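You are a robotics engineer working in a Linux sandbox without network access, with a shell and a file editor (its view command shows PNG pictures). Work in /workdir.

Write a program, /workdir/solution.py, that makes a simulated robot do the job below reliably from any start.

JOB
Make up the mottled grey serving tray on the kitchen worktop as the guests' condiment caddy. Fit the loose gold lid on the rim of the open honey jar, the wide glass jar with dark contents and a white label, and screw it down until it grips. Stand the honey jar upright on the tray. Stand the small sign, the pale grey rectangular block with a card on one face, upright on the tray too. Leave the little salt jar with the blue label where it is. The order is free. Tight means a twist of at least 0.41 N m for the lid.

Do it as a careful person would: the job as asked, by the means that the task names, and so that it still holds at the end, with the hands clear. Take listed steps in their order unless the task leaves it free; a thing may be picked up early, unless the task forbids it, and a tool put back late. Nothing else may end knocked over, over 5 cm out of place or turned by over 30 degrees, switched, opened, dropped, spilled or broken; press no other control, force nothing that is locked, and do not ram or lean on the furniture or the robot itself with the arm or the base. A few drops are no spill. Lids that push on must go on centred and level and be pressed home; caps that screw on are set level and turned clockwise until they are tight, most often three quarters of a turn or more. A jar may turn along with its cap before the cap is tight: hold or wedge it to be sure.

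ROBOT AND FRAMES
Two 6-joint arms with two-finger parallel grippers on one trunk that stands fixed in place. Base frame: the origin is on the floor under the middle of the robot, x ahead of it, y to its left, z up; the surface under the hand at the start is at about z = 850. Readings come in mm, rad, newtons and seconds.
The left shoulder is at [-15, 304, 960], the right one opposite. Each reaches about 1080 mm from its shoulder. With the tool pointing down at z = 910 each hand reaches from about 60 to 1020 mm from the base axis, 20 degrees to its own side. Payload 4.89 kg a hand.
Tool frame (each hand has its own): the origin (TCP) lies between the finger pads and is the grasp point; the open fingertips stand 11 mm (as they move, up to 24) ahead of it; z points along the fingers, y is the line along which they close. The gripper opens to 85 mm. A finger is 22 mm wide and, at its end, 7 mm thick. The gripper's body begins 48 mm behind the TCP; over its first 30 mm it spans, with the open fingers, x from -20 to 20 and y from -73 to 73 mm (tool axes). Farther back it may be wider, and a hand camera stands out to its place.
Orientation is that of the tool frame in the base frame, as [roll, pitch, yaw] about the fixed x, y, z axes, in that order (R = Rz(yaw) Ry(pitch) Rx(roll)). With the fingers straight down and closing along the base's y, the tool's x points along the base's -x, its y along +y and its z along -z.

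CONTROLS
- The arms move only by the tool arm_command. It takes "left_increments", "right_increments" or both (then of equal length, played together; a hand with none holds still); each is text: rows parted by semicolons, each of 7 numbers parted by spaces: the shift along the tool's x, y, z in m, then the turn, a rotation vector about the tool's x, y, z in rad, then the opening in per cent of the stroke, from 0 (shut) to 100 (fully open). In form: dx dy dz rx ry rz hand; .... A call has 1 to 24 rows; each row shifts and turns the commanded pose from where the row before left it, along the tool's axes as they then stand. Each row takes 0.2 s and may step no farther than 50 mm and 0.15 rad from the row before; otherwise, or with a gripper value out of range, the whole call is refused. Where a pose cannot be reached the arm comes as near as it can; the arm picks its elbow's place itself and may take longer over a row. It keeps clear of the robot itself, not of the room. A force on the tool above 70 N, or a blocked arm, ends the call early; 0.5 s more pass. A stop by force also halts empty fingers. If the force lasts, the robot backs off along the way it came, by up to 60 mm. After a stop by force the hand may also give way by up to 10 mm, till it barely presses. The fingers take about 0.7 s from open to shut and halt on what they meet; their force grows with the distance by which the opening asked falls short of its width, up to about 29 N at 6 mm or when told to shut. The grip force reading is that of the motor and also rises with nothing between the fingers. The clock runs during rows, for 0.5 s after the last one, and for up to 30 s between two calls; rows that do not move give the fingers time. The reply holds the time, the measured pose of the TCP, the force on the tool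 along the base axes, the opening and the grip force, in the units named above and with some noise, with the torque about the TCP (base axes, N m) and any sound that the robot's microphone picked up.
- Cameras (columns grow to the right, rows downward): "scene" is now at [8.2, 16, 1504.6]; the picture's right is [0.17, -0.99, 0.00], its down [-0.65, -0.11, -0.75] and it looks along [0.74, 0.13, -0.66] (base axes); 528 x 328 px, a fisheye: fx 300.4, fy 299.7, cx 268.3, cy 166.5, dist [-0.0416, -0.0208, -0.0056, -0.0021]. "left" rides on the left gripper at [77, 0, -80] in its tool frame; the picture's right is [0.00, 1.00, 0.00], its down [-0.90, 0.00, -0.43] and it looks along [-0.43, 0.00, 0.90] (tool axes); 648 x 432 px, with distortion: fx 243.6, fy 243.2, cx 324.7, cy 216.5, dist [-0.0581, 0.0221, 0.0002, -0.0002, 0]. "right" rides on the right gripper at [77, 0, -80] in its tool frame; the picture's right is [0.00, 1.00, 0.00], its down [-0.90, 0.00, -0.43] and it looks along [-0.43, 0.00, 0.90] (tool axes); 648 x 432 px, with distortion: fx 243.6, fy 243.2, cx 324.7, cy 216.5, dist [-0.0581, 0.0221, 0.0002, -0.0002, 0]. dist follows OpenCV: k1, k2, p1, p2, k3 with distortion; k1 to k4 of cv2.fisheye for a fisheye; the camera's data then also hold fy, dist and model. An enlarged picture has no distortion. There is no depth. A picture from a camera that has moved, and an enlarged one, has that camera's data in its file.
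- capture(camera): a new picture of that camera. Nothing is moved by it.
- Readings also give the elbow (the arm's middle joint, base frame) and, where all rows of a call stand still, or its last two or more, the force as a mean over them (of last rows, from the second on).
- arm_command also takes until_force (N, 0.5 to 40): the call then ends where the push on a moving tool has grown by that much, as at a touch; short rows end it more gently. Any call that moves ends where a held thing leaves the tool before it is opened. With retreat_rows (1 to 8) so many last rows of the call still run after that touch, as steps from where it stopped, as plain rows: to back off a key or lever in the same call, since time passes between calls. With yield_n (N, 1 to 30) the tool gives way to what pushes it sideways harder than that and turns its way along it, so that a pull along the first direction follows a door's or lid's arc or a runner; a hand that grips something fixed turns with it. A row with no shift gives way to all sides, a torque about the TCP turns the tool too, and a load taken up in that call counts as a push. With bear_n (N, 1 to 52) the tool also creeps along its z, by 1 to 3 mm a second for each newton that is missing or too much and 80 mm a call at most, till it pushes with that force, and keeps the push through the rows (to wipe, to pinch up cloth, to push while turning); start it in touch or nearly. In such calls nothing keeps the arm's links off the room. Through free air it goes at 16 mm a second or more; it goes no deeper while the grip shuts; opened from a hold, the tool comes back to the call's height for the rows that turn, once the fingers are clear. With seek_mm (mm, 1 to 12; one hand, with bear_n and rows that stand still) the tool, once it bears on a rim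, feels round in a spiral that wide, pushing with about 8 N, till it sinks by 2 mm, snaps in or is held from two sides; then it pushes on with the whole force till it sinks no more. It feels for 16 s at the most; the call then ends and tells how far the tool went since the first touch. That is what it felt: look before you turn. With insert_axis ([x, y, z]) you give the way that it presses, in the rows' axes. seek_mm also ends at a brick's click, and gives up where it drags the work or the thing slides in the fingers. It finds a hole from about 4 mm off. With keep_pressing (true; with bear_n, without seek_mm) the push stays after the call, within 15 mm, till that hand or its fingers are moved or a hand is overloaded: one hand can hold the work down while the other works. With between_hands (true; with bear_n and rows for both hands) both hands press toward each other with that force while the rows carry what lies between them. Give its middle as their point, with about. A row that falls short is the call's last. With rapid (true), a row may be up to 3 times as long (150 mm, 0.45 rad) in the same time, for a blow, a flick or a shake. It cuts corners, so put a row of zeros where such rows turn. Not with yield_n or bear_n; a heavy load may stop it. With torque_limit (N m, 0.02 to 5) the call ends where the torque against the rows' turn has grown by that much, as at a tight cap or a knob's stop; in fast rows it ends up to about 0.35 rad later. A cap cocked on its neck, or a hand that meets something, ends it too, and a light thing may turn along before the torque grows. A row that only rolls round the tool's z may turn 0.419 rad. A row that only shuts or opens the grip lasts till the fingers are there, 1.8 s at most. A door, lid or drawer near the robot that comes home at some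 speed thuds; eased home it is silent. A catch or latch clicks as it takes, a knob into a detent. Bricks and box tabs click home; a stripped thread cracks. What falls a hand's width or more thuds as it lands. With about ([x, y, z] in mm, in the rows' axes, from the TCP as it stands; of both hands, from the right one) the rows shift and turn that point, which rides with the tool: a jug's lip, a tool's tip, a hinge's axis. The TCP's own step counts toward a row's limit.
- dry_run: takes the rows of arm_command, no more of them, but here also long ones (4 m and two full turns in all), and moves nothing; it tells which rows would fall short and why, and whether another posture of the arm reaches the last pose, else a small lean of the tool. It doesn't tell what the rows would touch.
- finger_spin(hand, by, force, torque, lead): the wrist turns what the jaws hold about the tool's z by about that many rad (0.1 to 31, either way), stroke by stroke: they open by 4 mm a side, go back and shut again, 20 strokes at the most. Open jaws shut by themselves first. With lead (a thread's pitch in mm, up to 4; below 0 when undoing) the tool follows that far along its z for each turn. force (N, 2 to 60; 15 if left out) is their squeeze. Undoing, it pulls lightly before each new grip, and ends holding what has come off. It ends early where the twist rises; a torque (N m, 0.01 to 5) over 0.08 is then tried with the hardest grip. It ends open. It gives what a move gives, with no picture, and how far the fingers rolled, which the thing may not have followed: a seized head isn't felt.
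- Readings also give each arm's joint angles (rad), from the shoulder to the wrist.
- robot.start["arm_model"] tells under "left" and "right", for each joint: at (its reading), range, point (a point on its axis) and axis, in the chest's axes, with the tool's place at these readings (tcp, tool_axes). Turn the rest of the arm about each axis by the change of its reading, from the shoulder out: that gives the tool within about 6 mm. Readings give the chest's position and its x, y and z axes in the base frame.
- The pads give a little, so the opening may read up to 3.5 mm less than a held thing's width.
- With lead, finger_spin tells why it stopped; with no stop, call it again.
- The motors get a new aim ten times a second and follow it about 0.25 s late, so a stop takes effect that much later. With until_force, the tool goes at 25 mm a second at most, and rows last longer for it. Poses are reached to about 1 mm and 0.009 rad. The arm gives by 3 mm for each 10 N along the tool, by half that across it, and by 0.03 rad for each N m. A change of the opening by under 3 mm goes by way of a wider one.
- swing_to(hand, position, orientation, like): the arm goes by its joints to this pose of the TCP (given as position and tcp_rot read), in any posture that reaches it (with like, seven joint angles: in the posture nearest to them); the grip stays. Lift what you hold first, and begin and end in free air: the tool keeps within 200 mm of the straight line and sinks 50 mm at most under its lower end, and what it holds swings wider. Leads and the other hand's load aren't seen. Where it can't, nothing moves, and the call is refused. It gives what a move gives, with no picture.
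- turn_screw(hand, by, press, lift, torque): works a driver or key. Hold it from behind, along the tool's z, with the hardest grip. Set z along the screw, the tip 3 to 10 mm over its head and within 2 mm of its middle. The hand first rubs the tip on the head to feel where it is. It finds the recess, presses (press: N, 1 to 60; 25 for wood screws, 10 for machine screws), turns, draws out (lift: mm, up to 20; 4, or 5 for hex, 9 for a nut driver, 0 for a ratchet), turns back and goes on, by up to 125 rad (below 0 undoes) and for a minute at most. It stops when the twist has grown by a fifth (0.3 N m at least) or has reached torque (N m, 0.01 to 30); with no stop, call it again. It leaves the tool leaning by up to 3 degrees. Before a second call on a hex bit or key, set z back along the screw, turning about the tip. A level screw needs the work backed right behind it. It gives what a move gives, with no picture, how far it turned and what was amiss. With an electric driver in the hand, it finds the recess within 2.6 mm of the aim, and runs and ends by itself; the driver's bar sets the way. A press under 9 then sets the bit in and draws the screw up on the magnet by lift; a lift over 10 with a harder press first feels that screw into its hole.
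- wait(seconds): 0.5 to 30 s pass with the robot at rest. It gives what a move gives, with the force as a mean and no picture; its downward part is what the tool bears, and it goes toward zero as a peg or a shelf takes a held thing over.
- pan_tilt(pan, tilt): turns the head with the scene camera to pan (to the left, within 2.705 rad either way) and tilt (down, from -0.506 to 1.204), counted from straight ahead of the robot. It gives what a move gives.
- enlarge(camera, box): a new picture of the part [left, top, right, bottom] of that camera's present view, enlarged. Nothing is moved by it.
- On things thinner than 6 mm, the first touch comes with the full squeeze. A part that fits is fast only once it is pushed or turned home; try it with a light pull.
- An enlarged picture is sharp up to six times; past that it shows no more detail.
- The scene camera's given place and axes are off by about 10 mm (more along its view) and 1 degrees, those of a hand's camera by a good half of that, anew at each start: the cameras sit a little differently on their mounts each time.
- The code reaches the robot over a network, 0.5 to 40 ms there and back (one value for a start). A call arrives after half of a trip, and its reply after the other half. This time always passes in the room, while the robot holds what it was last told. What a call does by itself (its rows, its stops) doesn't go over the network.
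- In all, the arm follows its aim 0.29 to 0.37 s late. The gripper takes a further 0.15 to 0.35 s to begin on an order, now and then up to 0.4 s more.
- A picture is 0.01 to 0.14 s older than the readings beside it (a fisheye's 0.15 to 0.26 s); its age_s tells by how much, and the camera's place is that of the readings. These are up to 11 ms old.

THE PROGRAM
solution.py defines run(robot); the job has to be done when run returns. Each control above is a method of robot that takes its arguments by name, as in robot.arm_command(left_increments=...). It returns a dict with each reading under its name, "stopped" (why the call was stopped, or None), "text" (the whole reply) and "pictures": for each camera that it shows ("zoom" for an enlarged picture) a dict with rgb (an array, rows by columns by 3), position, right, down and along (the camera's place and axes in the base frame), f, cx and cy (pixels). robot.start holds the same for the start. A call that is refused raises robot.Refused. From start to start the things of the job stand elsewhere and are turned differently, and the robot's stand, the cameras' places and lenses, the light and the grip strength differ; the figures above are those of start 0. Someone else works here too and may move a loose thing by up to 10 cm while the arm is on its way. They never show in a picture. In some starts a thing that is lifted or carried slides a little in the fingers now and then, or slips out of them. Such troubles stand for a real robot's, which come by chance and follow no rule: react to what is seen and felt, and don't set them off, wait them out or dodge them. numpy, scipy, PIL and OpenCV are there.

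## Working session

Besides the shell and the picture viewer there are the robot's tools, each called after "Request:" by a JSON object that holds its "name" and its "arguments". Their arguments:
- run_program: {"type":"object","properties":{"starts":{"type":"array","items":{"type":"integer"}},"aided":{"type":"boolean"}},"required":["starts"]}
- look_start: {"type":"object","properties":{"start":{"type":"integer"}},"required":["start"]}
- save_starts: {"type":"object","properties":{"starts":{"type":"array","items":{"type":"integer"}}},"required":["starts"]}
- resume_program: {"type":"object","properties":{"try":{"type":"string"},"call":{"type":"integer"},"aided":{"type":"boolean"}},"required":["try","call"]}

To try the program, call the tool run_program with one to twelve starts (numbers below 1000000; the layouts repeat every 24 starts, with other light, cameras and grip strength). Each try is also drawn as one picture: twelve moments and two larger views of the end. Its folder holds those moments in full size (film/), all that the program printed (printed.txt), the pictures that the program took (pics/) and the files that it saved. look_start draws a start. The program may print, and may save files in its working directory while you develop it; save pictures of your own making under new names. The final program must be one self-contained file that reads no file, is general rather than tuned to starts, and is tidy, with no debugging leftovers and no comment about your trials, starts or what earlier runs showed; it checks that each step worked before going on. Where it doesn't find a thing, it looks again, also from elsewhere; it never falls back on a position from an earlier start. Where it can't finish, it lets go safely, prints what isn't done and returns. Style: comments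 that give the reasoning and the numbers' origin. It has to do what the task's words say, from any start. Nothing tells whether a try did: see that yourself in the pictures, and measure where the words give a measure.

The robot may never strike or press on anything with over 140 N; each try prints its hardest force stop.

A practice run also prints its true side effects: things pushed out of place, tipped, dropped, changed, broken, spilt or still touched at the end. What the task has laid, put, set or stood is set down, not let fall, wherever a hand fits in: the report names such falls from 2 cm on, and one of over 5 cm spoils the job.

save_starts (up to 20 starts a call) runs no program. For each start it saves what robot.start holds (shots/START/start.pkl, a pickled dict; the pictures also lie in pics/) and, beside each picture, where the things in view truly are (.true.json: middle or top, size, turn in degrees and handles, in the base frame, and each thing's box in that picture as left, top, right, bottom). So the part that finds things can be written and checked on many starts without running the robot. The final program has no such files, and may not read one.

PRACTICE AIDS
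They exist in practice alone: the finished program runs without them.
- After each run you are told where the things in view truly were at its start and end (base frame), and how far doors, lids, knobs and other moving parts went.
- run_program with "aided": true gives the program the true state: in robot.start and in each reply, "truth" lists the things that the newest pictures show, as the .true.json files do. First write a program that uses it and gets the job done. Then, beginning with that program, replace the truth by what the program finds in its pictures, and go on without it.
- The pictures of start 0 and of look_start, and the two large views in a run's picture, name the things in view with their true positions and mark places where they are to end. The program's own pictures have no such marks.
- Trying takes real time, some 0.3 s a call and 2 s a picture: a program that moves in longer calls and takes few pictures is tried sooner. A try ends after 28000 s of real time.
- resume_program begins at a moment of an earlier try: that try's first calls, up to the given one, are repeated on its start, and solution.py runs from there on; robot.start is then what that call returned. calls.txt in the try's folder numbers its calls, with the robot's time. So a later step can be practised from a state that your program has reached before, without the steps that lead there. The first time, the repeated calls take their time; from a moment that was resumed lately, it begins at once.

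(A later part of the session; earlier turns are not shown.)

```bash
cd /workdir && cat src/f_plan.py; cat dbg.py
```

```text
# ---------------------------------------------------------------------------- planning

HEADINGS = np.arange(-np.pi, np.pi, np.pi / 12)
APPROACH = 105.0    # from this far back along the fingers the hand is clear of what it will grip
LID_APPROACH = 65.0     # the same over the flat lid, where the arm's reach is scarce
# Things are carried just off the worktop, and as little over the tray's rim: one that
# slips then stays upright between the fingers.
LOW = 12.0
LIFT = SIZE["tray"][2] + LOW
TRAY_RIM = 22.0     # the tray's wall takes 15 mm of its outline; the rest allows for the set-down
OVERHEAD = 190.0    # camera height over a rim; the fingertips are then above all things
# The lid lies 14 mm high and the shut fingertips stand 19 mm ahead of the TCP, so a TCP
# 21 mm over the lid's foot keeps them 2 mm off the worktop.
LID_GRIP = 21.0
JAR_RIM, JAR_SHOULDER = 96.0, 76.0  # the second is where fingers that are shut on the lid would land
BESIDE = 85.0       # from the jar's side to the lid's middle: room for the hand
LID_SEATED, LID_HOME = 88.0, 86.0   # the lid's foot over the jar's: on the thread, and run down
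RUN_DOWN = 5.2      # the thread takes about 4.4 rad; the wrist can turn 6.1
WOUND_BACK = -RUN_DOWN / 2 - 0.1    # the wrist's roll before it
SWEEP = 0.45        # either way; farther round, the turning hand would meet the holder's camera


class NoPlan(Setback):
    """The step is not possible as the things stand."""


@dataclass
class Grip:
    """How a hand holds a thing: the tilt, and the TCP's place over and ahead of the thing's foot."""
    arm: Arm
    kind: str
    tilt: float
    height: float
    ahead: float = 0.0

    @property
    def width(self):
        return SIZE[self.kind][1]

    def poses(self, feet, headings):
        places = feet + self.height * UP + self.ahead * level(headings)
        return np.c_[places, headings, np.full(len(headings), self.tilt)]

    def thing(self, pose):
        return Thing(self.kind, *(pose[:3] - self.height * UP - self.ahead * level(pose[3])), pose[3])

    def held(self):
        return self.thing(self.arm.pose)

    def laden(self):
        """The balls of the shut hand, and the outline of the thing in it."""
        pose = np.array([0, 0, 0, 0, self.tilt])
        outline = self.thing(pose).outline @ tool_axes(pose)
        return np.r_[hand_balls(self.width), np.c_[outline, np.zeros(len(outline))]]

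    def letting_go(self):
        """The opening that frees the thing."""
        return min(self.width + 25, STROKE)


def grips(arm, kind):
    """The ways to hold a thing. Leaning the fingers outward adds reach: 90 mm at 20 degrees."""
    if kind == "lid":
        return [Grip(arm, kind, 0.0, LID_GRIP)]
    found = []
    for tilt in np.radians([0, 15, -15, 28, -28, 40, -40, 52, -52]):
        cos, sin = np.cos(tilt), abs(np.sin(tilt))
        if kind == "jar":
            # The palm, 48 mm behind the TCP, is kept 6 mm off the lid's edge.
            found.append(Grip(arm, kind, tilt, SIZE[kind][2] - (42 - 30 * sin) / cos))
        else:
            # From 28 mm behind the TCP on, and 14 mm to each side, the fingers' links would meet the sign.
            height = SIZE[kind][2] - 24 * cos + 14 * sin
            # Held 20 mm off its middle, the sign gains reach and still does not swing in the pads.
            found += [Grip(arm, kind, tilt, height, ahead) for ahead in (0.0, -20.0 * np.sign(tilt))[:1 + (sin > 0.4)]]
    return found


@dataclass
class Goal:
    """Places for a thing's foot, a test of the thing as it would stand there, and a cost of the hand's poses."""
    feet: np.ndarray
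    suits: callable = lambda thing: True
    cost: callable = lambda poses: 0.0


@dataclass
class Carry:
    grip: Grip
    pick: np.ndarray
    way: list               # from over the pick to over the set-down
    down: np.ndarray


@dataclass
class Hold:
    """One hand holds the jar from the side while the other turns the lid from above."""
    holder: Arm
    pose: np.ndarray
    turner: Arm
    stroke: np.ndarray      # the turning hand's poses at the start and end of a stroke


class Planner:
    """Chooses arms, grips and ways from the chart; it moves nothing."""

    def __init__(self, chart, arms):
        self.chart, self.arms = chart, arms

    def other(self, arm):
        return self.arms[self.arms[0] is arm]

    def nearest_first(self, point):
        return sorted(self.arms, key=lambda arm: np.linalg.norm(arm.kinematics.base - point))

    def obstacles(self, arm, *but):
        """What a hand meets when it works alone: the things, and the other arm at rest."""
        return self.chart.things(*but) + [self.other(arm).resting]

    def vantage(self, arm, point, distance):
        """A pose from which the hand camera has a point in the middle of its picture."""
        choices = grid(HEADINGS, np.radians(np.arange(-50, 51, 10)), [distance, distance + 80, distance + 180])
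        poses = backed(np.c_[np.tile(point, (len(choices), 1)), choices[:, :2]], choices[:, 2:])
        cost = (arm.strain([poses], self.obstacles(arm), hand_balls(STROKE)) + 1.5 * np.abs(poses[:, 4])
                + 0.3 * np.abs(arm.roll(poses) - arm.roll(arm.pose)) + choices[:, 2] / 150)
        cost[poses[:, 2] < HIGH - 20] = np.inf
        return poses[cost.argmin()] if np.isfinite(cost.min()) else None

    def overheads(self, arm, point, hand, *but):
        """Poses that put the hand camera straight over a point, and their costs."""
        start = arm.link.robot.start
        eye, _ = self.chart.mounting(arm.side, start["pictures"][arm.side])
        offset = Rotation.from_euler("xyz", start[f"{arm.side}_tcp_rot"]).inv().apply(eye - start[f"{arm.side}_position"])
        poses = grid([point[0]], [point[1]], [point[2] + OVERHEAD], HEADINGS, [0])
        poses = shifted(poses, -tool_axes(poses) @ offset)
        return poses, arm.strain([poses], self.obstacles(arm, *but), hand, flipped=False)

    def picks(self, grip, thing, obstacles, approach=APPROACH):
        """The poses in which a grip can take a thing, and their costs."""
        headings = HEADINGS if thing.kind in ROUND else wrap(thing.yaw + np.array([0, np.pi]))
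        poses = grip.poses(thing.foot, headings)
        stages = [poses, backed(poses, approach / 2), backed(poses, approach), shifted(poses, LIFT * UP)]
        return poses, grip.arm.strain(stages, obstacles, hand_balls(STROKE), flipped=False)

    def set_downs(self, grip, feet, obstacles):
        """The poses in which a grip can stand a thing on one of these places and leave it, and their costs."""
        spot, headings = grid(np.arange(len(feet)), HEADINGS).T
        poses = grip.poses(feet[spot.astype(int)], headings)
        poses = poses[grip.arm.kinematics.solve(poses)[1] > 0]
        laden = grip.laden()
        margin = self.margin(poses[:, None, :3] + laden[laden[:, 3] == 0, :3] @ np.swapaxes(tool_axes(poses), 1, 2))
        poses, margin = poses[margin >= TRAY_RIM], margin[margin >= TRAY_RIM]
        leaving = [poses, backed(poses, APPROACH / 2), backed(poses, APPROACH)]
        cost = 2 * ramp(margin, TRAY_RIM + 25, TRAY_RIM) ** 2 + np.maximum(
            grip.arm.strain([poses, shifted(poses, LIFT * UP)], obstacles, laden, flipped=False),
            grip.arm.strain(leaving, obstacles, hand_balls(grip.letting_go()), flipped=False))
        return poses[np.isfinite(cost)], cost[np.isfinite(cost)]

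    def margin(self, outlines):
        """How far outlines surely are from the tray's edge, be they all inside or all outside it."""
        tray = self.chart["tray"]
        beyond = tray.beyond_edge(outlines)
        return np.maximum(beyond.min(-1), -beyond.max(-1)) - tray.error

    def way(self, grip, start, down):
        """The poses that carry a thing low and round the others; over them only if that fails."""
        arm, laden, obstacles = grip.arm, grip.laden(), self.obstacles(grip.arm, grip.kind)
        a, b = arm.unwound([start, down], flipped=False)
        a[2] = b[2] = WORKTOP + LIFT + grip.height
        aside = level(bearing(b - a) + np.pi / 2)
        ways = [[a, b]] + [[a, np.r_[(a + along * (b - a))[:3] + by * aside, (a + turned * (b - a))[3:]], b]
                           for along in (0.25, 0.5, 0.75) for turned in (0.0, along, 1.0)
                           for by in (0, -70, 70, -140, 140)]
        high = [shifted(pose, (SIZE["sign"][2] + 25 - LIFT) * UP) for pose in (a, b)]
        ways += [[a, *high, b], [a, high[0], arm.drawn_in(high[0], 100), arm.drawn_in(high[1], 100), high[1], b]]
        costs = [arm.way_cost([start, *way], obstacles, laden, flipped=False) + 0.3 * len(way) + 3 * (len(way) > 3)
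                 for way in ways]
        return self.lowered(grip, ways[np.argmin(costs)]) if np.isfinite(min(costs)) else None

    def lowered(self, grip, way):
        """The way with its first part, up to where the thing nears the tray, closer to the worktop."""
        tray, drop, low = self.chart["tray"], (LOW - LIFT) * UP, []
        for k, (a, b) in enumerate(zip(way, way[1:])):
            path = through(a, b)
            near = [tray.beyond_edge(grip.thing(pose).outline).min() < tray.error + 25 for pose in path]
            low.append(shifted(a, drop))
            if any(near):
                rise = path[np.argmax(near)]
                return way if near[0] else low + [shifted(rise, drop), rise] + way[k + 1:]
        return low + [shifted(way[-1], drop)]

    def carry(self, kind, goal, only=None, start=None):
        """The easiest way to take a thing to a goal: with any grip or only one, from a pick or a given start."""
        thing, choices = self.chart[kind] if start is None else only.thing(start), []
        for grip in [only] if only else [grip for arm in self.arms for grip in grips(arm, kind)]:
            arm, obstacles = grip.arm, self.obstacles(grip.arm, kind)
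            picks, costs = self.picks(grip, thing, obstacles) if start is None else (start[None], np.zeros(1))
            if np.isfinite(costs).any():
                costs = costs + 0.15 * np.abs(arm.roll(picks) - arm.roll(arm.pose)) + abs(grip.tilt) + abs(grip.ahead) / 60
                downs, further = self.set_downs(grip, goal.feet, obstacles)
                further += np.linalg.norm(downs[:, :2] - thing.foot[:2], axis=1) / 400 + goal.cost(downs)
                total = costs + further[:, None] + 0.25 * np.abs(arm.roll(downs)[:, None] - arm.roll(picks))
                choices += [(row.min(), grip, picks[row.argmin()], down) for row, down in zip(total, downs)]
        tried, failures = set(), 0
        for _, grip, pick, down in sorted(choices, key=lambda choice: choice[0]):
            standing = grip.thing(down)
            place = (round(standing.x), round(standing.y), 0 if kind in ROUND else round(standing.yaw % np.pi, 1))
            if place in tried:
                continue
            if not goal.suits(standing):
                tried.add(place)
                continue
            way = self.way(grip, pick, down)
            if way:
                return Carry(grip, pick, way, down)
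            failures += 1
            if failures > 10:
                break
        raise NoPlan(f"no way to carry the {kind}")

    def tray_feet(self):
        tray = self.chart["tray"]
        own = grid(np.arange(-90, 91, 15), np.arange(-170, 171, 20))
        return np.array([tray.x, tray.y, TRAY_FLOOR]) + own @ tray.sides

    def on_tray(self, kind, later=None):
        """The tray as a goal, where a thing that comes later still finds room."""
        feet, rests = self.tray_feet(), []
        for arm in self.arms if later else ():
            for grip in grips(arm, later)[:5]:
                poses, costs = self.set_downs(grip, feet, self.obstacles(arm, kind, later))
                poses = poses[np.argsort(costs)][np.sort(costs) < costs.min(initial=9) + 1]
                rests += [(grip, poses[::len(poses) // 40 + 1])] if len(poses) else []

        def leaves_room(thing):
            return not rests or any(
                np.minimum(grip.arm.room(poses, [thing], grip.laden(), flipped=False),
                           grip.arm.room(poses, [thing], hand_balls(STROKE), flipped=False)).max() > 20
                for grip, poses in rests)
        return Goal(feet, leaves_room)

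    def worktop_feet(self, corners):
        """Places off the tray that lie between points known to be on the worktop."""
        hull = cv2.convexHull(np.array(corners)[:, :2].astype(np.float32))
        low, high = np.min(corners, 0), np.max(corners, 0)
        feet = grid(np.arange(low[0], high[0], 30), np.arange(low[1], high[1], 30), [WORKTOP])
        feet = feet[[cv2.pointPolygonTest(hull, (x, y), False) > 0 for x, y, _ in feet]]
        return feet[self.chart["tray"].beyond_edge(feet) > 0]

    def beside(self, arm, jar, corners):
        """Places for the lid next to the jar; best away from the worktop's edge, with the wrist wound back."""
        feet, tray = self.worktop_feet(corners), self.chart["tray"]
        return Goal(feet[jar.beyond_edge(feet) < BESIDE],
                    cost=lambda poses: tray.beyond_edge(poses[:, :3]) / 200 + np.abs(arm.roll(poses) - WOUND_BACK))

    def staging(self, kind):
        """The test for a stop on the way: from there, some grip reaches both the thing and the tray."""
        able = [grip for arm in self.arms for grip in grips(arm, kind)[:7]
                if len(self.set_downs(grip, self.tray_feet(), self.obstacles(arm, kind))[0]) > 20]
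        return lambda thing: any(self.picks(grip, thing, self.obstacles(grip.arm, kind))[1].min() < 0.3 for grip in able)

    def seat(self, arm, jar):
        """The pose that seats the lid on a jar with the wrist wound back, if the arm can run it down there."""
        pose = np.array([jar.x, jar.y, jar.z + LID_SEATED + LID_GRIP, 0.0, 0.0])
        pose[3] = wrap(arm.roll(pose) - WOUND_BACK)
        poses = [shifted(pose, 80 * UP), pose, pose - [0, 0, 0, RUN_DOWN, 0]]
        hand = hand_balls(STROKE)
        fine = (arm.kinematics.solve(poses[0])[1] > 0
                and arm.passes(poses, self.obstacles(arm, "jar", "lid"), hand, flipped=False)
                and np.isfinite(self.overheads(arm, jar.foot + JAR_RIM * UP, hand, "jar")[1]).any())
        return pose if fine else None

    def hold(self, jar, worst=np.inf):
        """The roomiest way to hold a jar's body and turn its lid, or None."""
        turner, holder = self.nearest_first(jar.foot)
        things, hand = self.chart.things("jar"), hand_balls(STROKE)
        # A flipped wrist lies above the hand, so the fingers can come in almost level.
        poses = grid([jar.x], [jar.y], jar.z + np.r_[40, 50], np.arange(-np.pi, np.pi, np.pi / 24), np.radians([72, 78, 84]))
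        stages = [poses, backed(poses, APPROACH / 2), backed(poses, APPROACH), raised(backed(poses, APPROACH))]
        costs = holder.strain(stages, things, hand, flipped=True)
        # The turning hand keeps its camera on the far side, and grips the lid's whole height.
        top = [jar.x, jar.y, jar.z + LID_HOME + LID_GRIP - 2, 0, 0]
        strokes = top + np.linspace(SWEEP, -SWEEP, 5)[:, None] * [0, 0, 0, 1, 0] + poses[:, None] * [0, 0, 0, 1, 0]
        costs += turner.strain([*np.swapaxes(strokes, 0, 1), backed(strokes[:, 0], LID_APPROACH)], things, hand, flipped=False)
        costs[np.abs(np.diff(turner.roll(strokes))).max(1) > 1] = np.inf
        for k in np.flatnonzero(np.isfinite(costs)):
            holding = Balls(*holder.balls(poses[k], hand, flipped=True)[2:])
            costs[k] += turner.strain([strokes[k]], [holding], hand, flipped=False).max()
        k = costs.argmin()
        return Hold(holder, poses[k], turner, strokes[k, [0, -1]]) if costs[k] < worst else None




# ======================= practice shim (never part of the final file)
import time as _time, pickle as _pickle, traceback as _tb
_NAME={'breakfast honey jar':'jar','serving tray':'tray','wifi sign':'sign','lid':'lid','salt jar':'salt'}
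_T={}; _CLOCK=[0.0]; _LINK=[None]; _NV=[0]
np.set_printoptions(precision=1,suppress=True,linewidth=200)
_LOG=open('log.txt','w'); _print=print
def _p(*a): _print(f'\n[{_CLOCK[0]:6.1f}]',*a,flush=True,file=_LOG,end='')
def print(*a): _p(*a); _print(f'[{_CLOCK[0]:.0f}]',*[str(x)[:110] for x in a])
def _truth(reply):
    for t in reply.get('truth') or []:
        k=_NAME.get(t['name'])
        if k and (k!='lid' or t['size'][0]>50):
            old=_T.get(k); _T[k]=t
            g=getattr(_LINK[0],'job',None)
            if old and np.linalg.norm(np.subtract(old['centre'],t['centre']))>8 and not (g and g.eyes.grip and g.eyes.grip.kind in (k,'jar' if k=='lid' else k)):
                _p('   TRUTH moved',k,old['centre'],'->',t['centre'],'yaw',old['yaw'],t['yaw'])
_call=Link.call
def _c(self,control,**a):
    _LINK[0]=self
    r=_call(self,control,**a); _CLOCK[0]=r.get('time_s',_CLOCK[0]); _truth(r)
    opts={k:v for k,v in a.items() if 'increments' not in k}
    odd=[f'{k}: {r[k]}' for k in r if 'sound' in k or 'reach' in k or 'heard' in k or 'seek' in k or 'felt' in k]
    if control=='swing_to' or (control=='arm_command' and (set(opts)-{'until_force'} or r['stopped'] or odd)):
        s=a.get('hand') or ('left' if 'left_increments' in a else 'right')
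        _p(f'   {control[:3]} {s[0]}',opts if control!='swing_to' else '','at',np.array(r[s+'_position']),'F',np.array(r[s+'_force']),'M',r[s+'_moment'],'gap',r[s+'_finger_gap'],(r['stopped'] or '')[-60:],*odd)
        if 'seek_mm' in a: _p(r['text'].split('time_s')[0][:400])
    return r
Link.call=_c
def _err(th):
    t=_T.get(th.kind)
    if not t: return '?'
    e=f"{th.x-t['centre'][0]:.1f},{th.y-t['centre'][1]:.1f}"
    return e+(f",{np.degrees(wrap(2*(th.yaw-np.radians(t['yaw'])))/2):.0f}d" if th.kind not in ROUND else '')
_SC=[]
_find=View.find
def _f(self,name,guess,clear,reach,turn=np.pi/2):
    r=_find(self,name,guess,clear,reach,turn); _SC.append((guess.kind,'w' if turn>1 else '',r[1])); return r
View.find=_f
def _report(tag,self,view):
    out=[]
    for k in Chart.THINGS:
        sc='/'.join(f'{w}{s:.2f}' for kk,w,s in _SC if kk==k)
        if sc: out.append(f'{k} {sc}'+(f' ({_err(self.chart[k])} ±{self.chart[k].error:.0f})' if k in self.chart.known else ''))
    _SC.clear(); _p(f' {tag}#{view.n} {view.camera[0]}:',' | '.join(out))
_view=Eyes.view
def _v(self,camera,box=None):
    v=_view(self,camera,box); _NV[0]+=1; v.n=_NV[0]
    _pickle.dump(dict(camera=camera,pic=v.picture,eye=v.eye,axes=v.axes,open=v.open>0,things=[vars(t) for t in self.chart.things()],held=vars(self.grip.held()) if self.grip else None,truth=dict(_T),lid_on=self.lid_on,t=_CLOCK[0],read={k:x for k,x in self.link.readings.items() if k not in('pictures','truth','text')}),open(f'v{v.n:03d}.pkl','wb'))
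    return v
Eyes.view=_v
for _n in ('follow','discover'):
    def _mk(n,f):
        def w(self,view,*a):
            r=f(self,view,*a); _report(n[:3],self,view); return r
        return w
    setattr(Eyes,_n,_mk(_n,getattr(Eyes,_n)))
for _n in ('survey','stand_on_tray','fit_lid','pick_lid','bring_lid','screw_on','tighten','shift','take','touch_down','put_down','make_safe','pinpoint','wring','last_look'):
    def _mk(n,f):
        def w(self,*a):
            self.link.job=self
            if n=='take': _p(n,a[0].kind,a[0].arm.side,f'tilt {np.degrees(a[0].tilt):.0f} ahead {a[0].ahead:.0f} heading {np.degrees(a[2][3]):.0f}',a[2][:3])
            elif n not in('pinpoint','wring'): _p(n,*[x for x in a if isinstance(x,str)],a[-1][:3] if n in('screw_on',) else '')
            r=f(self,*a)
            if n=='pinpoint': _p('  pinpoint',a[1],_err(r),f'±{r.error:.1f}','cam',self.chart.state[Chart.CAMERAS[a[0].side]]*[1,1,1,57,57,57])
            if n=='take': _p('  took: gap',a[0].arm.gap,'grip force',a[0].arm.reading('grip_force'),f'ahead {self.eyes.grip.ahead:.1f} height {self.eyes.grip.height:.1f}')
            if n=='wring': _T['wring']=r
            if n in('wring','screw_on','touch_down','tighten'): _p(' ',n,'->',r,{k:(_T[k]['centre'],_T[k]['yaw'],_T[k].get('tilt')) for k in ('lid','jar','sign') if k in _T})
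            return r
        return w
    setattr(Job,_n,_mk(_n,getattr(Job,_n)))
_tw=Arm.twist
def _t(self):
    r=_tw(self); _p(f'   twist {r:.3f} heading {np.degrees(self.pose[3]):.1f} F',self.reading('force'),'rel',(_T['lid']['yaw']-_T['jar']['yaw'])%360 if 'lid' in _T and 'jar' in _T else ''); return r
Arm.twist=_t
_ld=Arm.load
def _l(self):
    r=_ld(self); _LOG.write(f' L{r:.1f}'); return r
Arm.load=_l
_lif=Eyes.lid_in_fingers
def _li(self):
    g=self.grip; t=_T.get('lid'); d=np.array(t['centre'])-7*UP-g.held().foot if t else None
    j=np.subtract(t['centre'],_T['jar']['centre'])[:2] if t else None
    try: r=_lif(self)
    except Setback: _p('  lid in fingers: askew, true',d); raise
    _p('  lid in fingers',r,'true',d,'tilt',t and t['tilt'],'over jar',j)
    if abs(r)>3: print('note: lid slid',r)
    return r
Eyes.lid_in_fingers=_li
def _verdict():
    try:
        t=_T['tray']; tray=Thing('tray',*t['centre'][:2],850,np.radians(t['yaw'])); out=[]
        for k in ('jar','sign'):
            t=_T[k]; m=-tray.beyond_edge(Thing(k,*t['centre'][:2],850,np.radians(t['yaw'])).outline).max()
            out.append(f"{k}: margin {m:.0f} foot {t['foot_top_z'][0]} tilt {t['tilt']}")
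        out.append(f"lid over jar {_T['lid']['centre'][2]-_T['jar']['centre'][2]} tilt {_T['lid']['tilt']}")
        return '; '.join(out)
    except KeyError: return ''
_run=run
def run(robot):
    _truth(robot.start); t0=_time.process_time()
    try: _run(robot)
    except Exception: _tb.print_exc(); raise
    finally: _p(_verdict()); _print(f'cpu {_time.process_time()-t0:.0f}s views {_NV[0]} twist {_T.get("wring",0):.2f}',_verdict())
```

```bash
cd /workdir && cat src/g_job.py
```

```text
# ---------------------------------------------------------------------------- the job

TOUCH = 5.0             # a push that ends a careful move; the force readings are good to 1 N
NUDGE = 2.0             # ends a carry
LEG = 30.0              # the light tray gives way to less, so the carried weight is checked this often
PRESS = 9.0             # keeps the lid on its thread
THREAD_SINK = 1.5       # the thread draws the lid down by 2.8 mm; half of that shows that it has caught
TWIST_AIM, TWIST_LEAST = 0.56, 0.47     # tight is 0.41; the thread's drag takes 0.05
SEAL_STIFFNESS = 3.0    # N m a rad at the most, once the lid bears on the rim
TRIES = 6               # setbacks after which a step is given up


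class Job:
    def __init__(self, robot):
        self.link = Link(robot)
        self.arms = [Arm(self.link, side) for side in ("left", "right")]
        self.eyes = Eyes(self.link, self.arms)
        self.chart = self.eyes.chart
        self.planner = Planner(self.chart, self.arms)
        self.calibrated = set()     # the arms whose camera's error has been measured
        self.stood = {}             # where each thing stood first: there is worktop between these
        self.refuge = None          # the last pose under which the held thing could be stood
        self.threaded = self.tight = False

    # ------------------------------------------------------------------------ getting about

    def obstacles(self, arm, *but):
        return self.chart.things(*but) + [self.planner.other(arm).body()]

    def hand(self, arm):
        grip = self.eyes.grip
        return grip.laden() if grip and grip.arm is arm else hand_balls(STROKE)

    def rest(self, arm):
        if np.linalg.norm(arm.pose[:3] - arm.rest[:3]) > 10:
            arm.flip(False, self.obstacles(arm))
            arm.travel(arm.rest, self.obstacles(arm))

    def travel(self, arm, pose):
        """Takes one hand to a pose, with the other one out of its way."""
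        self.rest(self.planner.other(arm))
        arm.travel(pose, self.obstacles(arm), self.hand(arm), GENTLE if self.eyes.grip else FAST)

    def leave(self, arm, opening=STROKE):
        """Opens a hand and draws it back along its fingers."""
        arm.fingers(opening)
        here = arm.pose
        for away in (backed(here, APPROACH), raised(here)):
            if here[2] < HIGH - 50 and arm.kinematics.solve(away, arm.flipped)[1] > -SPARE_REACH / 2:
                # A thing that has just slipped out may still end a move, so there is a second.
                if arm.move(away, pace=GENTLE):
                    arm.move(away, pace=GENTLE)
                break
        if opening < STROKE:
            arm.fingers(STROKE)

    # ------------------------------------------------------------------------ looking

    def look(self, arm, kind):
        """Looks with a hand's camera, which has to show this kind of thing."""
        view = self.eyes.view(arm.side)
        if kind not in self.eyes.follow(view):
            self.chart.known.discard(kind)
            raise Setback(f"the {kind} is not where it was expected")
        return view

    def search_views(self):
        """Views of the worktop before the tray: the head's first, then the hands' from ever new places."""
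        tray = self.chart["tray"].foot
        for aside in (0.0, 0.4, -0.4):
            point = (np.hypot(*tray[:2]) - 180) * level(bearing(tray) + aside)
            yield self.eyes.head_view(point + (WORKTOP + 40) * UP)
        for arm in self.planner.nearest_first(tray):
            yield self.eyes.view(arm.side)
        for aside, away in ((0, 250), (0, 50), (0.9, 300), (-0.9, 300)):
            point = tray - away * level(bearing(tray) + aside)
            arm = self.planner.nearest_first(point)[0]
            pose = self.planner.vantage(arm, point, 300.0)
            if pose is not None:
                self.travel(arm, pose)
                yield self.eyes.view(arm.side)

    def survey(self):
        """Finds what is not on the chart."""
        for arm in self.arms:
            self.rest(arm)
        for pan in (0.0, 0.9, -0.9, 1.8, -1.8):
            if "tray" not in self.chart.known:
                self.eyes.discover(self.eyes.head_view(900 * level(pan) + WORKTOP * UP, box=None), ["tray"])
        for view in self.search_views():
            self.eyes.follow(view)
            self.eyes.discover(view, self.eyes.missing())
            if not self.eyes.missing():
                break

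    def close_in(self):
        """The head may misplace a thing by 60 mm, so each is also seen by a hand."""
        if "jar" in self.chart.known:
            self.calibrate(self.planner.nearest_first(self.chart["jar"].foot)[0])
        for kind in [thing.kind for thing in self.chart.things()]:
            thing = self.chart[kind]
            if thing.error > 12 or kind not in self.eyes.seen_close:
                arm = self.planner.nearest_first(thing.foot)[0]
                pose = self.planner.vantage(arm, thing.outline.mean(0), 300.0 if kind == "tray" else 200.0)
                if pose is not None:
                    self.travel(arm, pose)
                    self.look(arm, kind)
            self.stood.setdefault(kind, self.chart[kind].foot)

    def rings(self, kind):
        """The middle of the rings that a round thing shows from above."""
        height = {"lid": 13.0, "jar": 86.0, "shut jar": 99.0}[self.eyes.model(kind)]
        return self.chart[kind].foot + height * UP

    def pinpoint(self, arm, kind, roll):
        """Measures a round thing from straight above, with the wrist near the given roll."""
        for _ in range(4):
            poses, costs = self.planner.overheads(arm, self.rings(kind), self.hand(arm))
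            if not np.isfinite(costs).any():
                raise NoPlan(f"the {self.eyes.model(kind)} cannot be seen from above")
            self.travel(arm, poses[np.argmin(costs + np.abs(arm.roll(poses) - roll))])
            view = self.look(arm, kind)
            thing, middle = self.chart[kind], self.rings(kind)
            # From 7 mm aside, rings 10 mm higher or lower would look 0.4 mm off.
            if np.linalg.norm((view.eye - middle)[:2]) < 7:
                self.chart.add(view, view.centre(thing, middle[2]), middle[2] - thing.z, 0.25)
                return self.chart[kind]
        raise Setback(f"the {kind} does not hold still")

    def calibrate(self, arm):
        """Measures a hand camera's error, by pinpointing one thing from opposite sides."""
        for kind in ("jar", "lid"):
            if arm in self.calibrated or kind not in self.chart.known:
                continue
            poses, costs = self.planner.overheads(arm, self.rings(kind), self.hand(arm))
            rolls = arm.roll(poses)
            apart = np.abs(rolls[:, None] - rolls)
            total = costs[:, None] + costs + np.abs(apart - np.pi) + 0.2 * np.abs(rolls - arm.roll(arm.pose))[:, None]
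            if total.min() < 2.5:
                for k in np.unravel_index(total.argmin(), total.shape):
                    self.pinpoint(arm, kind, rolls[k])
                self.calibrated.add(arm)

    # ------------------------------------------------------------------------ handling

    def close_on(self, arm, pose, width, approach=APPROACH):
        """Comes in along the fingers and shuts them on something that wide."""
        arm.go(backed(pose, approach), pace=GENTLE, within=1.5)
        if arm.move(pose, pace=SLOW, until_force=TOUCH):
            raise Setback(f"the {arm.side} hand met something on its way in")
        if np.linalg.norm(arm.pose[:3] - pose[:3]) > 0.8:
            arm.go(pose, pace=CREEP)
        arm.fingers(0)
        if not arm.holds(width):
            raise Setback(f"the {arm.side} fingers shut to {arm.gap:.0f} mm, not {width:.0f}")

    def take(self, grip, thing, pose, approach=APPROACH):
        self.eyes.seen_close.discard(grip.kind)
        self.close_on(grip.arm, pose, grip.width, approach)
        # The fingers centre the thing between them; along the pads it stays where it stood.
        self.refuge = grip.arm.pose
        offset = self.refuge[:3] - thing.foot
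        self.eyes.grip = replace(grip, height=offset[2], ahead=offset @ level(self.refuge[3]))
        self.chart.known.discard(grip.kind)

    def check_grip(self):
        grip = self.eyes.grip
        if not grip.arm.holds(grip.width):
            raise Setback(f"the {grip.kind} has slipped out of the fingers")

    def over_flat(self):
        """Whether the held thing could be stood right where it is."""
        return self.planner.margin(self.eyes.grip.held().outline) > 8

    def convey(self, way, idle):
        """Carries the held thing along a way in short legs, feeling for its weight after each."""
        grip, arm = self.eyes.grip, self.eyes.grip.arm
        arm.go(way[0], pace=GENTLE)
        for a, b in zip(way, way[1:]):
            for pose in np.linspace(a, b, int(np.linalg.norm(b[:3] - a[:3]) / LEG) + 2)[1:]:
                # So light a push may be the sensor's noise; what is in the way stops the hand twice.
                for _ in range(2):
                    stopped = arm.move(pose, pace=SLOW, until_force=NUDGE)
                    self.check_grip()
                    if not stopped:
                        break
                if stopped or np.linalg.norm(arm.pose[:3] - pose[:3]) > 8:
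                    raise Setback(f"the {grip.kind} was held up on its way")
                if grip.kind in WEIGHT and arm.load() - idle < WEIGHT[grip.kind] / 2:
                    raise Setback(f"the {grip.kind} has sunk in the fingers")
                if self.over_flat():
                    self.refuge = arm.pose

    def touch_down(self):
        """Lowers the held thing until it stands."""
        grip, arm = self.eyes.grip, self.eyes.grip.arm
        if not arm.move(shifted(arm.pose, (WORKTOP - 8 - grip.held().z) * UP), pace=CREEP, until_force=TOUCH):
            raise Setback(f"nothing took the weight of the {grip.kind}")

    def let_go(self):
        grip, self.eyes.grip = self.eyes.grip, None
        if grip.kind != "lid":      # the lid may lie on the jar, so it is searched for anew
            self.chart.place(grip.held(), 4.0)
        self.leave(grip.arm, grip.letting_go())

    def reach_for(self, kind, plan):
        """Brings a hand before a thing, and plans anew for what it sees there. plan(grip) gives a Carry."""
        carry = plan(None)
        for _ in range(4):
            arm, before = carry.grip.arm, carry.pick
            if kind == "jar":       # it leaves only 7 mm to each open finger
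                self.calibrate(arm)
            self.travel(arm, backed(before, APPROACH))
            self.look(arm, kind)
            try:
                carry = plan(carry.grip)
            except NoPlan:
                carry = plan(None)
            if carry.grip.arm is arm and np.linalg.norm(carry.pick[:3] - before[:3]) < 12 \
                    and np.abs(wrap(carry.pick[3:] - before[3:])).max() < 0.15:
                return carry
        raise Setback(f"the {kind} does not hold still")

    def carry(self, kind, goal):
        """Stands a thing at a goal. goal() is asked anew after each look, as things may be moved."""
        carry = self.reach_for(kind, lambda grip: self.planner.carry(kind, goal(), grip))
        grip, arm = carry.grip, carry.grip.arm
        idle = arm.load()
        self.take(grip, self.chart[kind], carry.pick)
        for _ in range(3):
            self.convey(carry.way, idle)
            self.eyes.follow(self.eyes.view(arm.side))
            self.eyes.follow(self.eyes.head_view(carry.down[:3]))
            self.check_grip()
            standing = grip.thing(carry.down)
            if (self.planner.margin(standing.outline) > TRAY_RIM - 6 and self.chart.ground(standing) == round(standing.z)
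                    and arm.passes([arm.pose, carry.down], self.obstacles(arm), grip.laden())):
                break
            carry = self.planner.carry(kind, goal(), grip, arm.pose)
        else:
            raise Setback(f"the place for the {kind} does not stay free")
        self.touch_down()
        self.let_go()
        self.look(arm, kind)

    def shift(self, kind, suits):
        """Stands a thing somewhere else on the worktop, where a step can be done."""
        self.carry(kind, lambda: Goal(self.planner.worktop_feet(list(self.stood.values())), suits))

    # ------------------------------------------------------------------------ the steps

    def on_tray(self, kind):
        """Whether a thing stands on the tray's floor, clear of its wall."""
        return ({kind, "tray"} <= self.chart.known and kind in self.eyes.seen_close
                and self.chart["tray"].beyond_edge(self.chart[kind].outline).max() < -12)

    def stand_on_tray(self, kind):
        other = "jar" if kind == "sign" else "sign"
        later = None if self.on_tray(other) else other
        try:
            self.planner.carry(kind, self.planner.on_tray(kind, later))
        except NoPlan:
            # No one grip reaches both the thing and the tray, so it is gripped anew on the way.
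            self.shift(kind, self.planner.staging(kind))
        else:
            self.carry(kind, lambda: self.planner.on_tray(kind, later))

    def fit_lid(self):
        """Sets the lid on the jar and runs it down its thread with one hand."""
        def capper(jar):
            arm = self.planner.nearest_first(jar.foot)[0]
            return arm if self.planner.seat(arm, jar) is not None else None

        arm = capper(self.chart["jar"])
        if arm is None:
            return self.shift("jar", lambda jar: capper(jar) and self.planner.hold(jar, 0.8))
        self.calibrate(arm)
        jar = self.pinpoint(arm, "jar", WOUND_BACK)
        seat = self.planner.seat(arm, jar)
        if seat is None:
            raise Setback("the jar is out of reach now")
        grip, beside = grips(arm, "lid")[0], self.planner.beside(arm, jar, list(self.stood.values()))
        if self.eyes.lid_on:
            refuges, costs = self.planner.set_downs(grip, beside.feet, self.obstacles(arm))
            self.travel(arm, backed(seat, LID_APPROACH))
            self.take(grip, replace(jar, z=jar.z + LID_SEATED), seat, LID_APPROACH)
            self.eyes.lid_on, self.refuge = False, refuges[costs.argmin()] if len(costs) else self.refuge
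        else:
            self.pick_lid(grip)
            seat = self.bring_lid(jar, seat[3:4], beside)
        self.screw_on(arm, seat)
        self.chart.place(replace(self.eyes.grip.held(), kind="jar"), 2.0)
        self.eyes.grip = None
        self.eyes.lid_on = self.threaded = True
        self.leave(arm)

    def pick_lid(self, grip):
        arm = grip.arm
        for _ in range(3):
            lid = self.pinpoint(arm, "lid", WOUND_BACK)
            poses, costs = self.planner.picks(grip, lid, self.planner.obstacles(arm, "lid"), LID_APPROACH)
            if not np.isfinite(costs).any():
                raise NoPlan("no room for the fingers beside the lid")
            # The wrist is best wound back already, ready to turn the lid.
            pick = poses[np.argmin(costs + 0.3 * np.abs(arm.roll(poses) - WOUND_BACK))]
            self.travel(arm, backed(pick, LID_APPROACH))
            self.look(arm, "lid")
            if np.linalg.norm(self.chart["lid"].foot - lid.foot) < 1.5:
                return self.take(grip, lid, pick, LID_APPROACH)
        raise Setback("the lid does not hold still")

    def bring_lid(self, jar, heading, beside):
        """Sets the held lid on the jar's neck, and returns the hand's pose for a lid on its thread.

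        A lid that falls from a height may roll off the worktop, so it rises only next to the jar.
        """
        grip, arm = self.eyes.grip, self.eyes.grip.arm
        self.convey(self.planner.carry("lid", beside, grip, arm.pose).way, idle=0.0)
        self.eyes.follow(self.eyes.head_view(jar.foot))
        seat = grip.poses(jar.foot + LID_SEATED * UP, heading)[0]
        above = shifted(seat, 22 * UP)      # 14 mm over the rim, as the lid may have slid down
        way = [raised(arm.pose, above[2]), above]
        if (np.linalg.norm(self.chart["jar"].foot - jar.foot) > 2
                or not arm.passes([arm.pose, *way], self.obstacles(arm), grip.laden())):
            raise Setback("things have been moved since the lid was taken")
        self.check_grip()
        arm.go(*way, within=0.8)
        self.check_grip()
        rise = self.eyes.lid_in_fingers()
        if abs(rise) > 3:
            grip.height -= rise
            seat = shifted(seat, -rise * UP)
        lowest = jar.z + JAR_SHOULDER + tip_reach(grip.width)
        stopped = arm.move(raised(shifted(seat, -6 * UP), lowest), pace=CREEP, until_force=3.0)
        self.check_grip()
        if seat[2] < lowest + 4:
            # The fingers cannot go deep enough. They let the lid down the last bit, to grip it anew.
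            arm.play(STILL * 4, bear_n=PRESS)
            self.let_go()
            raise Setback("the lid has slid up in the fingers")
        if not stopped:
            raise Setback("the lid has not met the jar")
        return seat

    def screw_on(self, arm, seat):
        """Turns the lid under a light press; the thread has to draw it down."""
        arm.play(STILL * 4, bear_n=PRESS)
        if arm.pose[2] > seat[2] + 2.5:     # the lid rests on the rim
            arm.play(STILL * 4, bear_n=PRESS, seek_mm=4)
        seated = arm.pose
        # The free jar centres itself under the lid, and turns along once the lid is home.
        arm.spin(RUN_DOWN, bear_n=PRESS, torque_limit=0.3)
        self.check_grip()
        if seated[2] - arm.pose[2] < THREAD_SINK:
            # Turning back frees a lid that has gone on askew.
            arm.spin(arm.roll(seated) - arm.roll(arm.pose), bear_n=PRESS)
            raise Setback("the lid does not catch on the jar")

    def tighten(self):
        """Holds the jar with one hand and turns the lid tight with the other."""
        hold = self.planner.hold(self.chart["jar"])
        if hold is None:
            return self.shift("jar", lambda jar: self.planner.hold(jar, 0.8))
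        turner, holder = hold.turner, hold.holder
        self.calibrate(turner)
        for _ in range(3):
            jar = self.pinpoint(turner, "jar", turner.roll(hold.stroke[0]))
            hold = self.planner.hold(jar)
            if hold is None or hold.turner is not turner:
                raise Setback("the jar cannot be held where it stands now")
            self.travel(turner, backed(hold.stroke[0], LID_APPROACH))
            self.look(turner, "jar")
            if np.linalg.norm(self.chart["jar"].foot - jar.foot) < 2:
                break
        else:
            raise Setback("the jar does not hold still")
        idle = turner.twist()
        # The lid is gripped first, so that the jar stays put while the holder comes.
        self.close_on(turner, hold.stroke[0], SIZE["lid"][0], LID_APPROACH)
        holder.flip(True, self.obstacles(holder))
        holder.travel(backed(hold.pose, APPROACH), self.obstacles(holder))
        self.eyes.follow(self.eyes.view(holder.side))
        if not holder.passes([holder.pose, hold.pose], self.obstacles(holder, "jar"), self.hand(holder)):
            raise Setback("something stands in the holding hand's way")
        self.close_on(holder, hold.pose, SIZE["jar"][0])
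        twist = self.wring(hold, idle)
        self.threaded, self.tight = twist > 0.2, twist >= TWIST_LEAST
        for arm in (turner, holder):
            self.leave(arm)
            self.rest(arm)
        if not self.tight:
            raise Setback(f"the lid took only {twist:.2f} N m")

    def wring(self, hold, idle):
        """Turns the lid in small steps and returns the greatest twist that it bore.

        The twist is read at rest after each step, since a stop by torque comes too late
        for so stiff a seal, and unloads the arm before it can be read.
        """
        turner, twist, most, turned, in_vain = hold.turner, 0.0, 0.0, 0.0, 0.0
        # After 0.5 rad without a gain, the lid is sliding in the fingers.
        while twist < TWIST_AIM and in_vain < 0.5 and turned < RUN_DOWN + 1:
            if wrap(turner.pose[3] - hold.stroke[1, 3]) < 0:
                turner.fingers(SIZE["lid"][0] + 12)
                turner.go(hold.stroke[0], pace=GENTLE, within=1.0)
                turner.fingers(0)
            step = np.clip((TWIST_AIM + 0.03 - twist) / SEAL_STIFFNESS, 0.03, 0.09)
            turner.spin(step)
            if not (turner.holds(SIZE["lid"][0]) and hold.holder.holds(SIZE["jar"][0])):
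                raise Setback("a hand lost its grip while tightening")
            twist = turner.twist() - idle
            in_vain = in_vain + step if 0.2 < most and twist < most + 0.01 else 0.0
            most, turned = max(most, twist), turned + step
        return most

    # ------------------------------------------------------------------------ the whole

    def undone(self):
        """What is left to do, in the order wanted: with the sign away, the holding hand has more room."""
        steps = {"the sign is not on the tray": (not self.on_tray("sign"), lambda: self.stand_on_tray("sign")),
                 "the lid is not on the jar": (not self.threaded, self.fit_lid),
                 "the lid is not tight": (not self.tight, self.threaded and self.tighten),
                 "the jar is not on the tray": (not self.on_tray("jar"), lambda: self.stand_on_tray("jar"))}
        return {words: step for words, (is_open, step) in steps.items() if is_open}

    def put_down(self):
        """Stands what a hand still holds on the nearest flat place."""
        grip = self.eyes.grip
        if grip is None:
            return
        arm = grip.arm
        if arm.gap < 5:
            # What has fallen may stand right beside the fingers, so they stay shut until they are clear.
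            self.eyes.grip = None
            return self.leave(arm, 0.0)
        if not self.over_flat() or grip.held().z > WORKTOP + 2 * LIFT:
            clear = shifted(arm.pose, LIFT * UP)
            low = raised(self.refuge, WORKTOP + LIFT + grip.height)
            arm.go(clear, raised(low, clear[2]), low, pace=GENTLE)
        self.touch_down()
        self.let_go()

    def make_safe(self):
        """Empties the hands and takes both away; one that is hemmed in tries again after the other."""
        arms = sorted(self.arms, key=lambda arm: arm.flipped)
        steps = [self.put_down] + [partial(step, arm) for step in (self.leave, self.rest, self.rest) for arm in arms]
        for step in steps:
            try:
                step()
            except Setback as setback:
                print(f"Setback: {setback}.")

    def last_look(self):
        for arm in self.arms:
            self.rest(arm)
        self.eyes.follow(self.eyes.head_view(self.chart["tray"].foot))


def run(robot):
    job = Job(robot)
    setbacks = Counter()
    for _ in range(30):
        steps = job.undone()
        choices = [words for words, step in steps.items() if step and setbacks[words] < TRIES]
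        if not choices:
            break
        words = choices[0]
        try:
            if job.eyes.missing():
                job.survey()
            job.close_in()
            steps[words]()
            if not job.undone():
                job.last_look()
        except Setback as setback:
            print(f"Setback: {setback}.")
            setbacks[words] += 1
            job.make_safe()
    job.make_safe()
    print("Not done: " + "; ".join(job.undone()) + "." if job.undone() else "Done.")
```

```bash
cd /workdir && sl(){ awk -F'[][]' -v a=$2 -v b=$3 '$2+0>a && $2+0<b' runs/$1/log.txt | cut -c1-220; echo ------; }; sl 020_start12 290 350; sl 020_start38 290 350; sl 020_start33 40 140; sl 020_start23 80 125
```

```text
[ 296.7]  fol#21 r: sign 0.73/w0.72 (0.5,-0.5,-1d ±7) | jar 0.65 (0.2,-0.3 ±1) L0.0
[ 300.2] take jar right tilt -28 ahead 0 heading -150 [ 771.2 -172.3  918.4]
[ 309.7]   took: gap 68.4 grip force 35.6 ahead -0.1 height 68.4 L4.6 L4.5
[ 321.8]    arm r {'until_force': 2.0} at [ 814.6 -234.1  931.3] F [ 1.3 -0.4  0.5] M [-0.02, -0.01, 0.01] gap 70.5 ose now lies on the row's line, as far along as the tool got
[ 322.6]    arm r {'until_force': 2.0} at [ 814.4 -234.5  932. ] F [-0.7 -0.2  1.9] M [0.03, -0.05, 0.01] gap 66.9 ose now lies on the row's line, as far along as the tool got
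[ 322.6] Setback: the jar was held up on its way.
[ 322.6] make_safe 
[ 322.6] put_down 
[ 322.6] touch_down 
[ 323.9]    arm r {'until_force': 5.0} at [ 814.5 -234.4  932. ] F [0.3 0.  0.8] M [-0.05, -0.05, -0.02] gap 66.9 ose now lies on the row's line, as far along as the tool got
[ 323.9]   touch_down -> None {'lid': ([816.0, -234.0, 943.0], 17.0, 0), 'jar': ([816.0, -234.0, 898.0], 97.0, 0), 'sign': ([1025.0, -314.0, 911.0], 45.0, 0)}
[ 338.3]  fol#22 r: tray 0.84 (1.1,0.2,0d ±7) | salt 0.55/w0.55 (0.9,-1.9 ±6) | sign 0.43 (0.5,-0.5,-1d ±7) | jar 0.68 (0.2,0.1 ±7)
[ 338.3] stand_on_tray jar 
[ 344.9]  fol#23 r: tray 0.90 (0.9,0.7,1d ±7) | sign 0.49 (0.5,-0.5,-1d ±7) | jar 0.65 (0.4,0.5 ±7) L0.1
[ 348.8] take jar right tilt -28 ahead 0 heading -165 [ 815.4 -233.5  918.4]
------
[ 295.1]    swi l  at [ 459.6  420.2 1095.5] F [0.5 0.4 0.9] M [-0.01, 0.04, 0.03] gap 85.4 
[ 297.1]   tighten -> None {'lid': ([759.0, -107.0, 943.0], 12.0, 0), 'jar': ([759.0, -107.0, 898.0], 16.0, 0), 'sign': ([954.0, -199.0, 911.0], 30.0, 0)}
[ 297.1] stand_on_tray jar 
[ 304.4]  fol#21 r: tray 0.59 (1.4,0.4,-1d ±9) | sign 0.43 (0.1,-0.3,-1d ±8) | jar 0.75 (-0.4,-0.7 ±1) L-0.0
[ 307.5] take jar right tilt -15 ahead 0 heading -150 [ 758.6 -107.7  914.6]
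[ 317.8]   took: gap 67.5 grip force 44.3 ahead 0.2 height 65.5
[ 320.8]    arm r {'until_force': 2.0} at [ 761.8 -130.3  927.4] F [-0.5 -1.   0.1] M [-0.05, -0.01, 0.0] gap 70.0 ose now lies on the row's line, as far along as the tool got
[ 321.5]    arm r {'until_force': 2.0} at [ 762.  -130.5  927.3] F [-0.1 -1.   0.5] M [0.01, 0.02, -0.02] gap 67.3 ose now lies on the row's line, as far along as the tool got
[ 321.5] Setback: the jar was held up on its way.
[ 321.5] make_safe 
[ 321.5] put_down 
[ 321.5] touch_down 
[ 322.7]    arm r {'until_force': 5.0} at [ 761.9 -130.4  927.3] F [ 1.4 -0.3 -0.2] M [0.03, 0.0, 0.0] gap 67.3 ose now lies on the row's line, as far along as the tool got
[ 322.7]   touch_down -> None {'lid': ([765.0, -129.0, 943.0], 11.0, 0), 'jar': ([765.0, -129.0, 898.0], 15.0, 0), 'sign': ([954.0, -199.0, 911.0], 30.0, 0)}
[ 336.8]  fol#22 r: tray 0.61/w0.62 (0.9,0.8,-1d ±8) | sign 0.34 (0.1,-0.3,-1d ±8) | jar 0.81 (-1.8,-0.5 ±7)
[ 336.8] stand_on_tray jar 
[ 343.9]  fol#23 r: tray 0.61/w0.61 (0.7,0.9,-1d ±8) | jar 0.74 (-1.7,-0.3 ±6) L-0.0
[ 347.8] take jar right tilt -15 ahead 0 heading -150 [ 763.3 -129.3  914.6]
------
[  46.1]  fol#7 r: tray 0.09 (5.4,0.8,-1d ±14) | sign 0.95 (-1.5,0.0,-1d ±7) | jar 0.59 (-1.0,0.0 ±0) L0.1
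[  49.7] take sign right tilt -28 ahead 0 heading -121 [899.5  -7.  950.4]
[  59.0]   took: gap 40.2 grip force 23.5 ahead -0.3 height 100.1 L1.2 L0.4
[  68.4] Setback: the sign has sunk in the fingers.
[  68.4] make_safe 
[  68.4] put_down 
[  68.4] touch_down 
[  69.7]    arm r {'until_force': 5.0} at [911.3 -28.7 980.3] F [-0.6 -0.2  1.8] M [0.01, -0.06, -0.01] gap 39.8 ose now lies on the row's line, as far along as the tool got
[  69.7]   touch_down -> None {'lid': ([615.0, -290.0, 857.0], -45.0, 0), 'jar': ([776.0, -74.0, 898.0], 178.0, 0), 'sign': ([916.0, -23.0, 907.0], -128.0, 0)}
[  84.9]  fol#8 r: tray 0.94 (3.7,0.4,-1d ±11) | sign 0.94 (-3.2,-6.0,1d ±9)
[  84.9] stand_on_tray sign 
[  91.3]  fol#9 r: tray 0.14 (3.7,0.5,-1d ±11) | sign 0.95 (-2.5,-4.2,1d ±7) | jar 0.54 (-1.0,0.0 ±0) L-0.0
[  94.8] take sign right tilt -28 ahead 0 heading -127 [913.5 -26.2 950.4]
[ 104.2]   took: gap 39.9 grip force 23.3 ahead -0.5 height 101.4 L1.1 L1.1
[ 114.8]    arm r {'until_force': 2.0} at [921.6 -49.6 978.3] F [-0.3  0.5 -0.7] M [0.06, -0.07, 0.04] gap 39.9 ose now lies on the row's line, as far along as the tool got
[ 115.8]    arm r {'until_force': 2.0} at [922.2 -49.5 978.2] F [ 0.4 -0.8  0.6] M [-0.06, 0.0, 0.01] gap 39.9 ose now lies on the row's line, as far along as the tool got
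[ 115.8] Setback: the sign was held up on its way.
[ 115.8] make_safe 
[ 115.8] put_down 
[ 115.8] touch_down 
[ 117.1]    arm r {'until_force': 5.0} at [921.3 -49.2 978.1] F [0.3 0.6 0.5] M [-0.03, -0.03, 0.05] gap 39.9 ose now lies on the row's line, as far along as the tool got
[ 117.1]   touch_down -> None {'lid': ([615.0, -290.0, 857.0], -45.0, 0), 'jar': ([776.0, -74.0, 898.0], 178.0, 0), 'sign': ([924.0, -45.0, 908.0], -133.0, 1)}
[ 132.7]  fol#10 r: tray 0.89 (2.9,1.3,-1d ±10) | sign 0.89 (-2.8,-3.3,-0d ±8) | jar 0.67 (-1.0,0.0 ±0)
[ 132.7] stand_on_tray sign 
[ 138.3]  fol#11 r: tray 0.26 (2.8,1.2,-1d ±10) | sign 0.96 (-2.2,-2.7,-0d ±7) | jar 0.56 (-1.0,0.0 ±0) L0.1
------
[ 106.5] Setback: the sign has sunk in the fingers.
[ 106.5] make_safe 
[ 106.5] put_down 
[ 111.0] touch_down 
[ 113.4]    arm l {'until_force': 5.0} at [574.6 607.8 961.5] F [0.2 0.8 0.9] M [-0.08, 0.14, 0.0] gap 40.0 ose now lies on the row's line, as far along as the tool got
[ 113.4]   touch_down -> None {'lid': ([590.0, 230.0, 857.0], 0.0, 0), 'jar': ([549.0, 423.0, 898.0], -131.0, 0), 'sign': ([575.0, 608.0, 911.0], -134.0, 3)}
[ 124.7]  fol#11 l: tray 0.64/w0.64 (-3.0,3.5,-0d ±7) | lid 0.93 (-1.1,0.6 ±6) | salt 0.06 (-0.3,1.1 ±8) | sign 0.90 (1.1,0.8,1d ±7) | jar 0.50/w0.50 (-0.3,0.6 ±0)
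[ 124.7] stand_on_tray sign 
------
```

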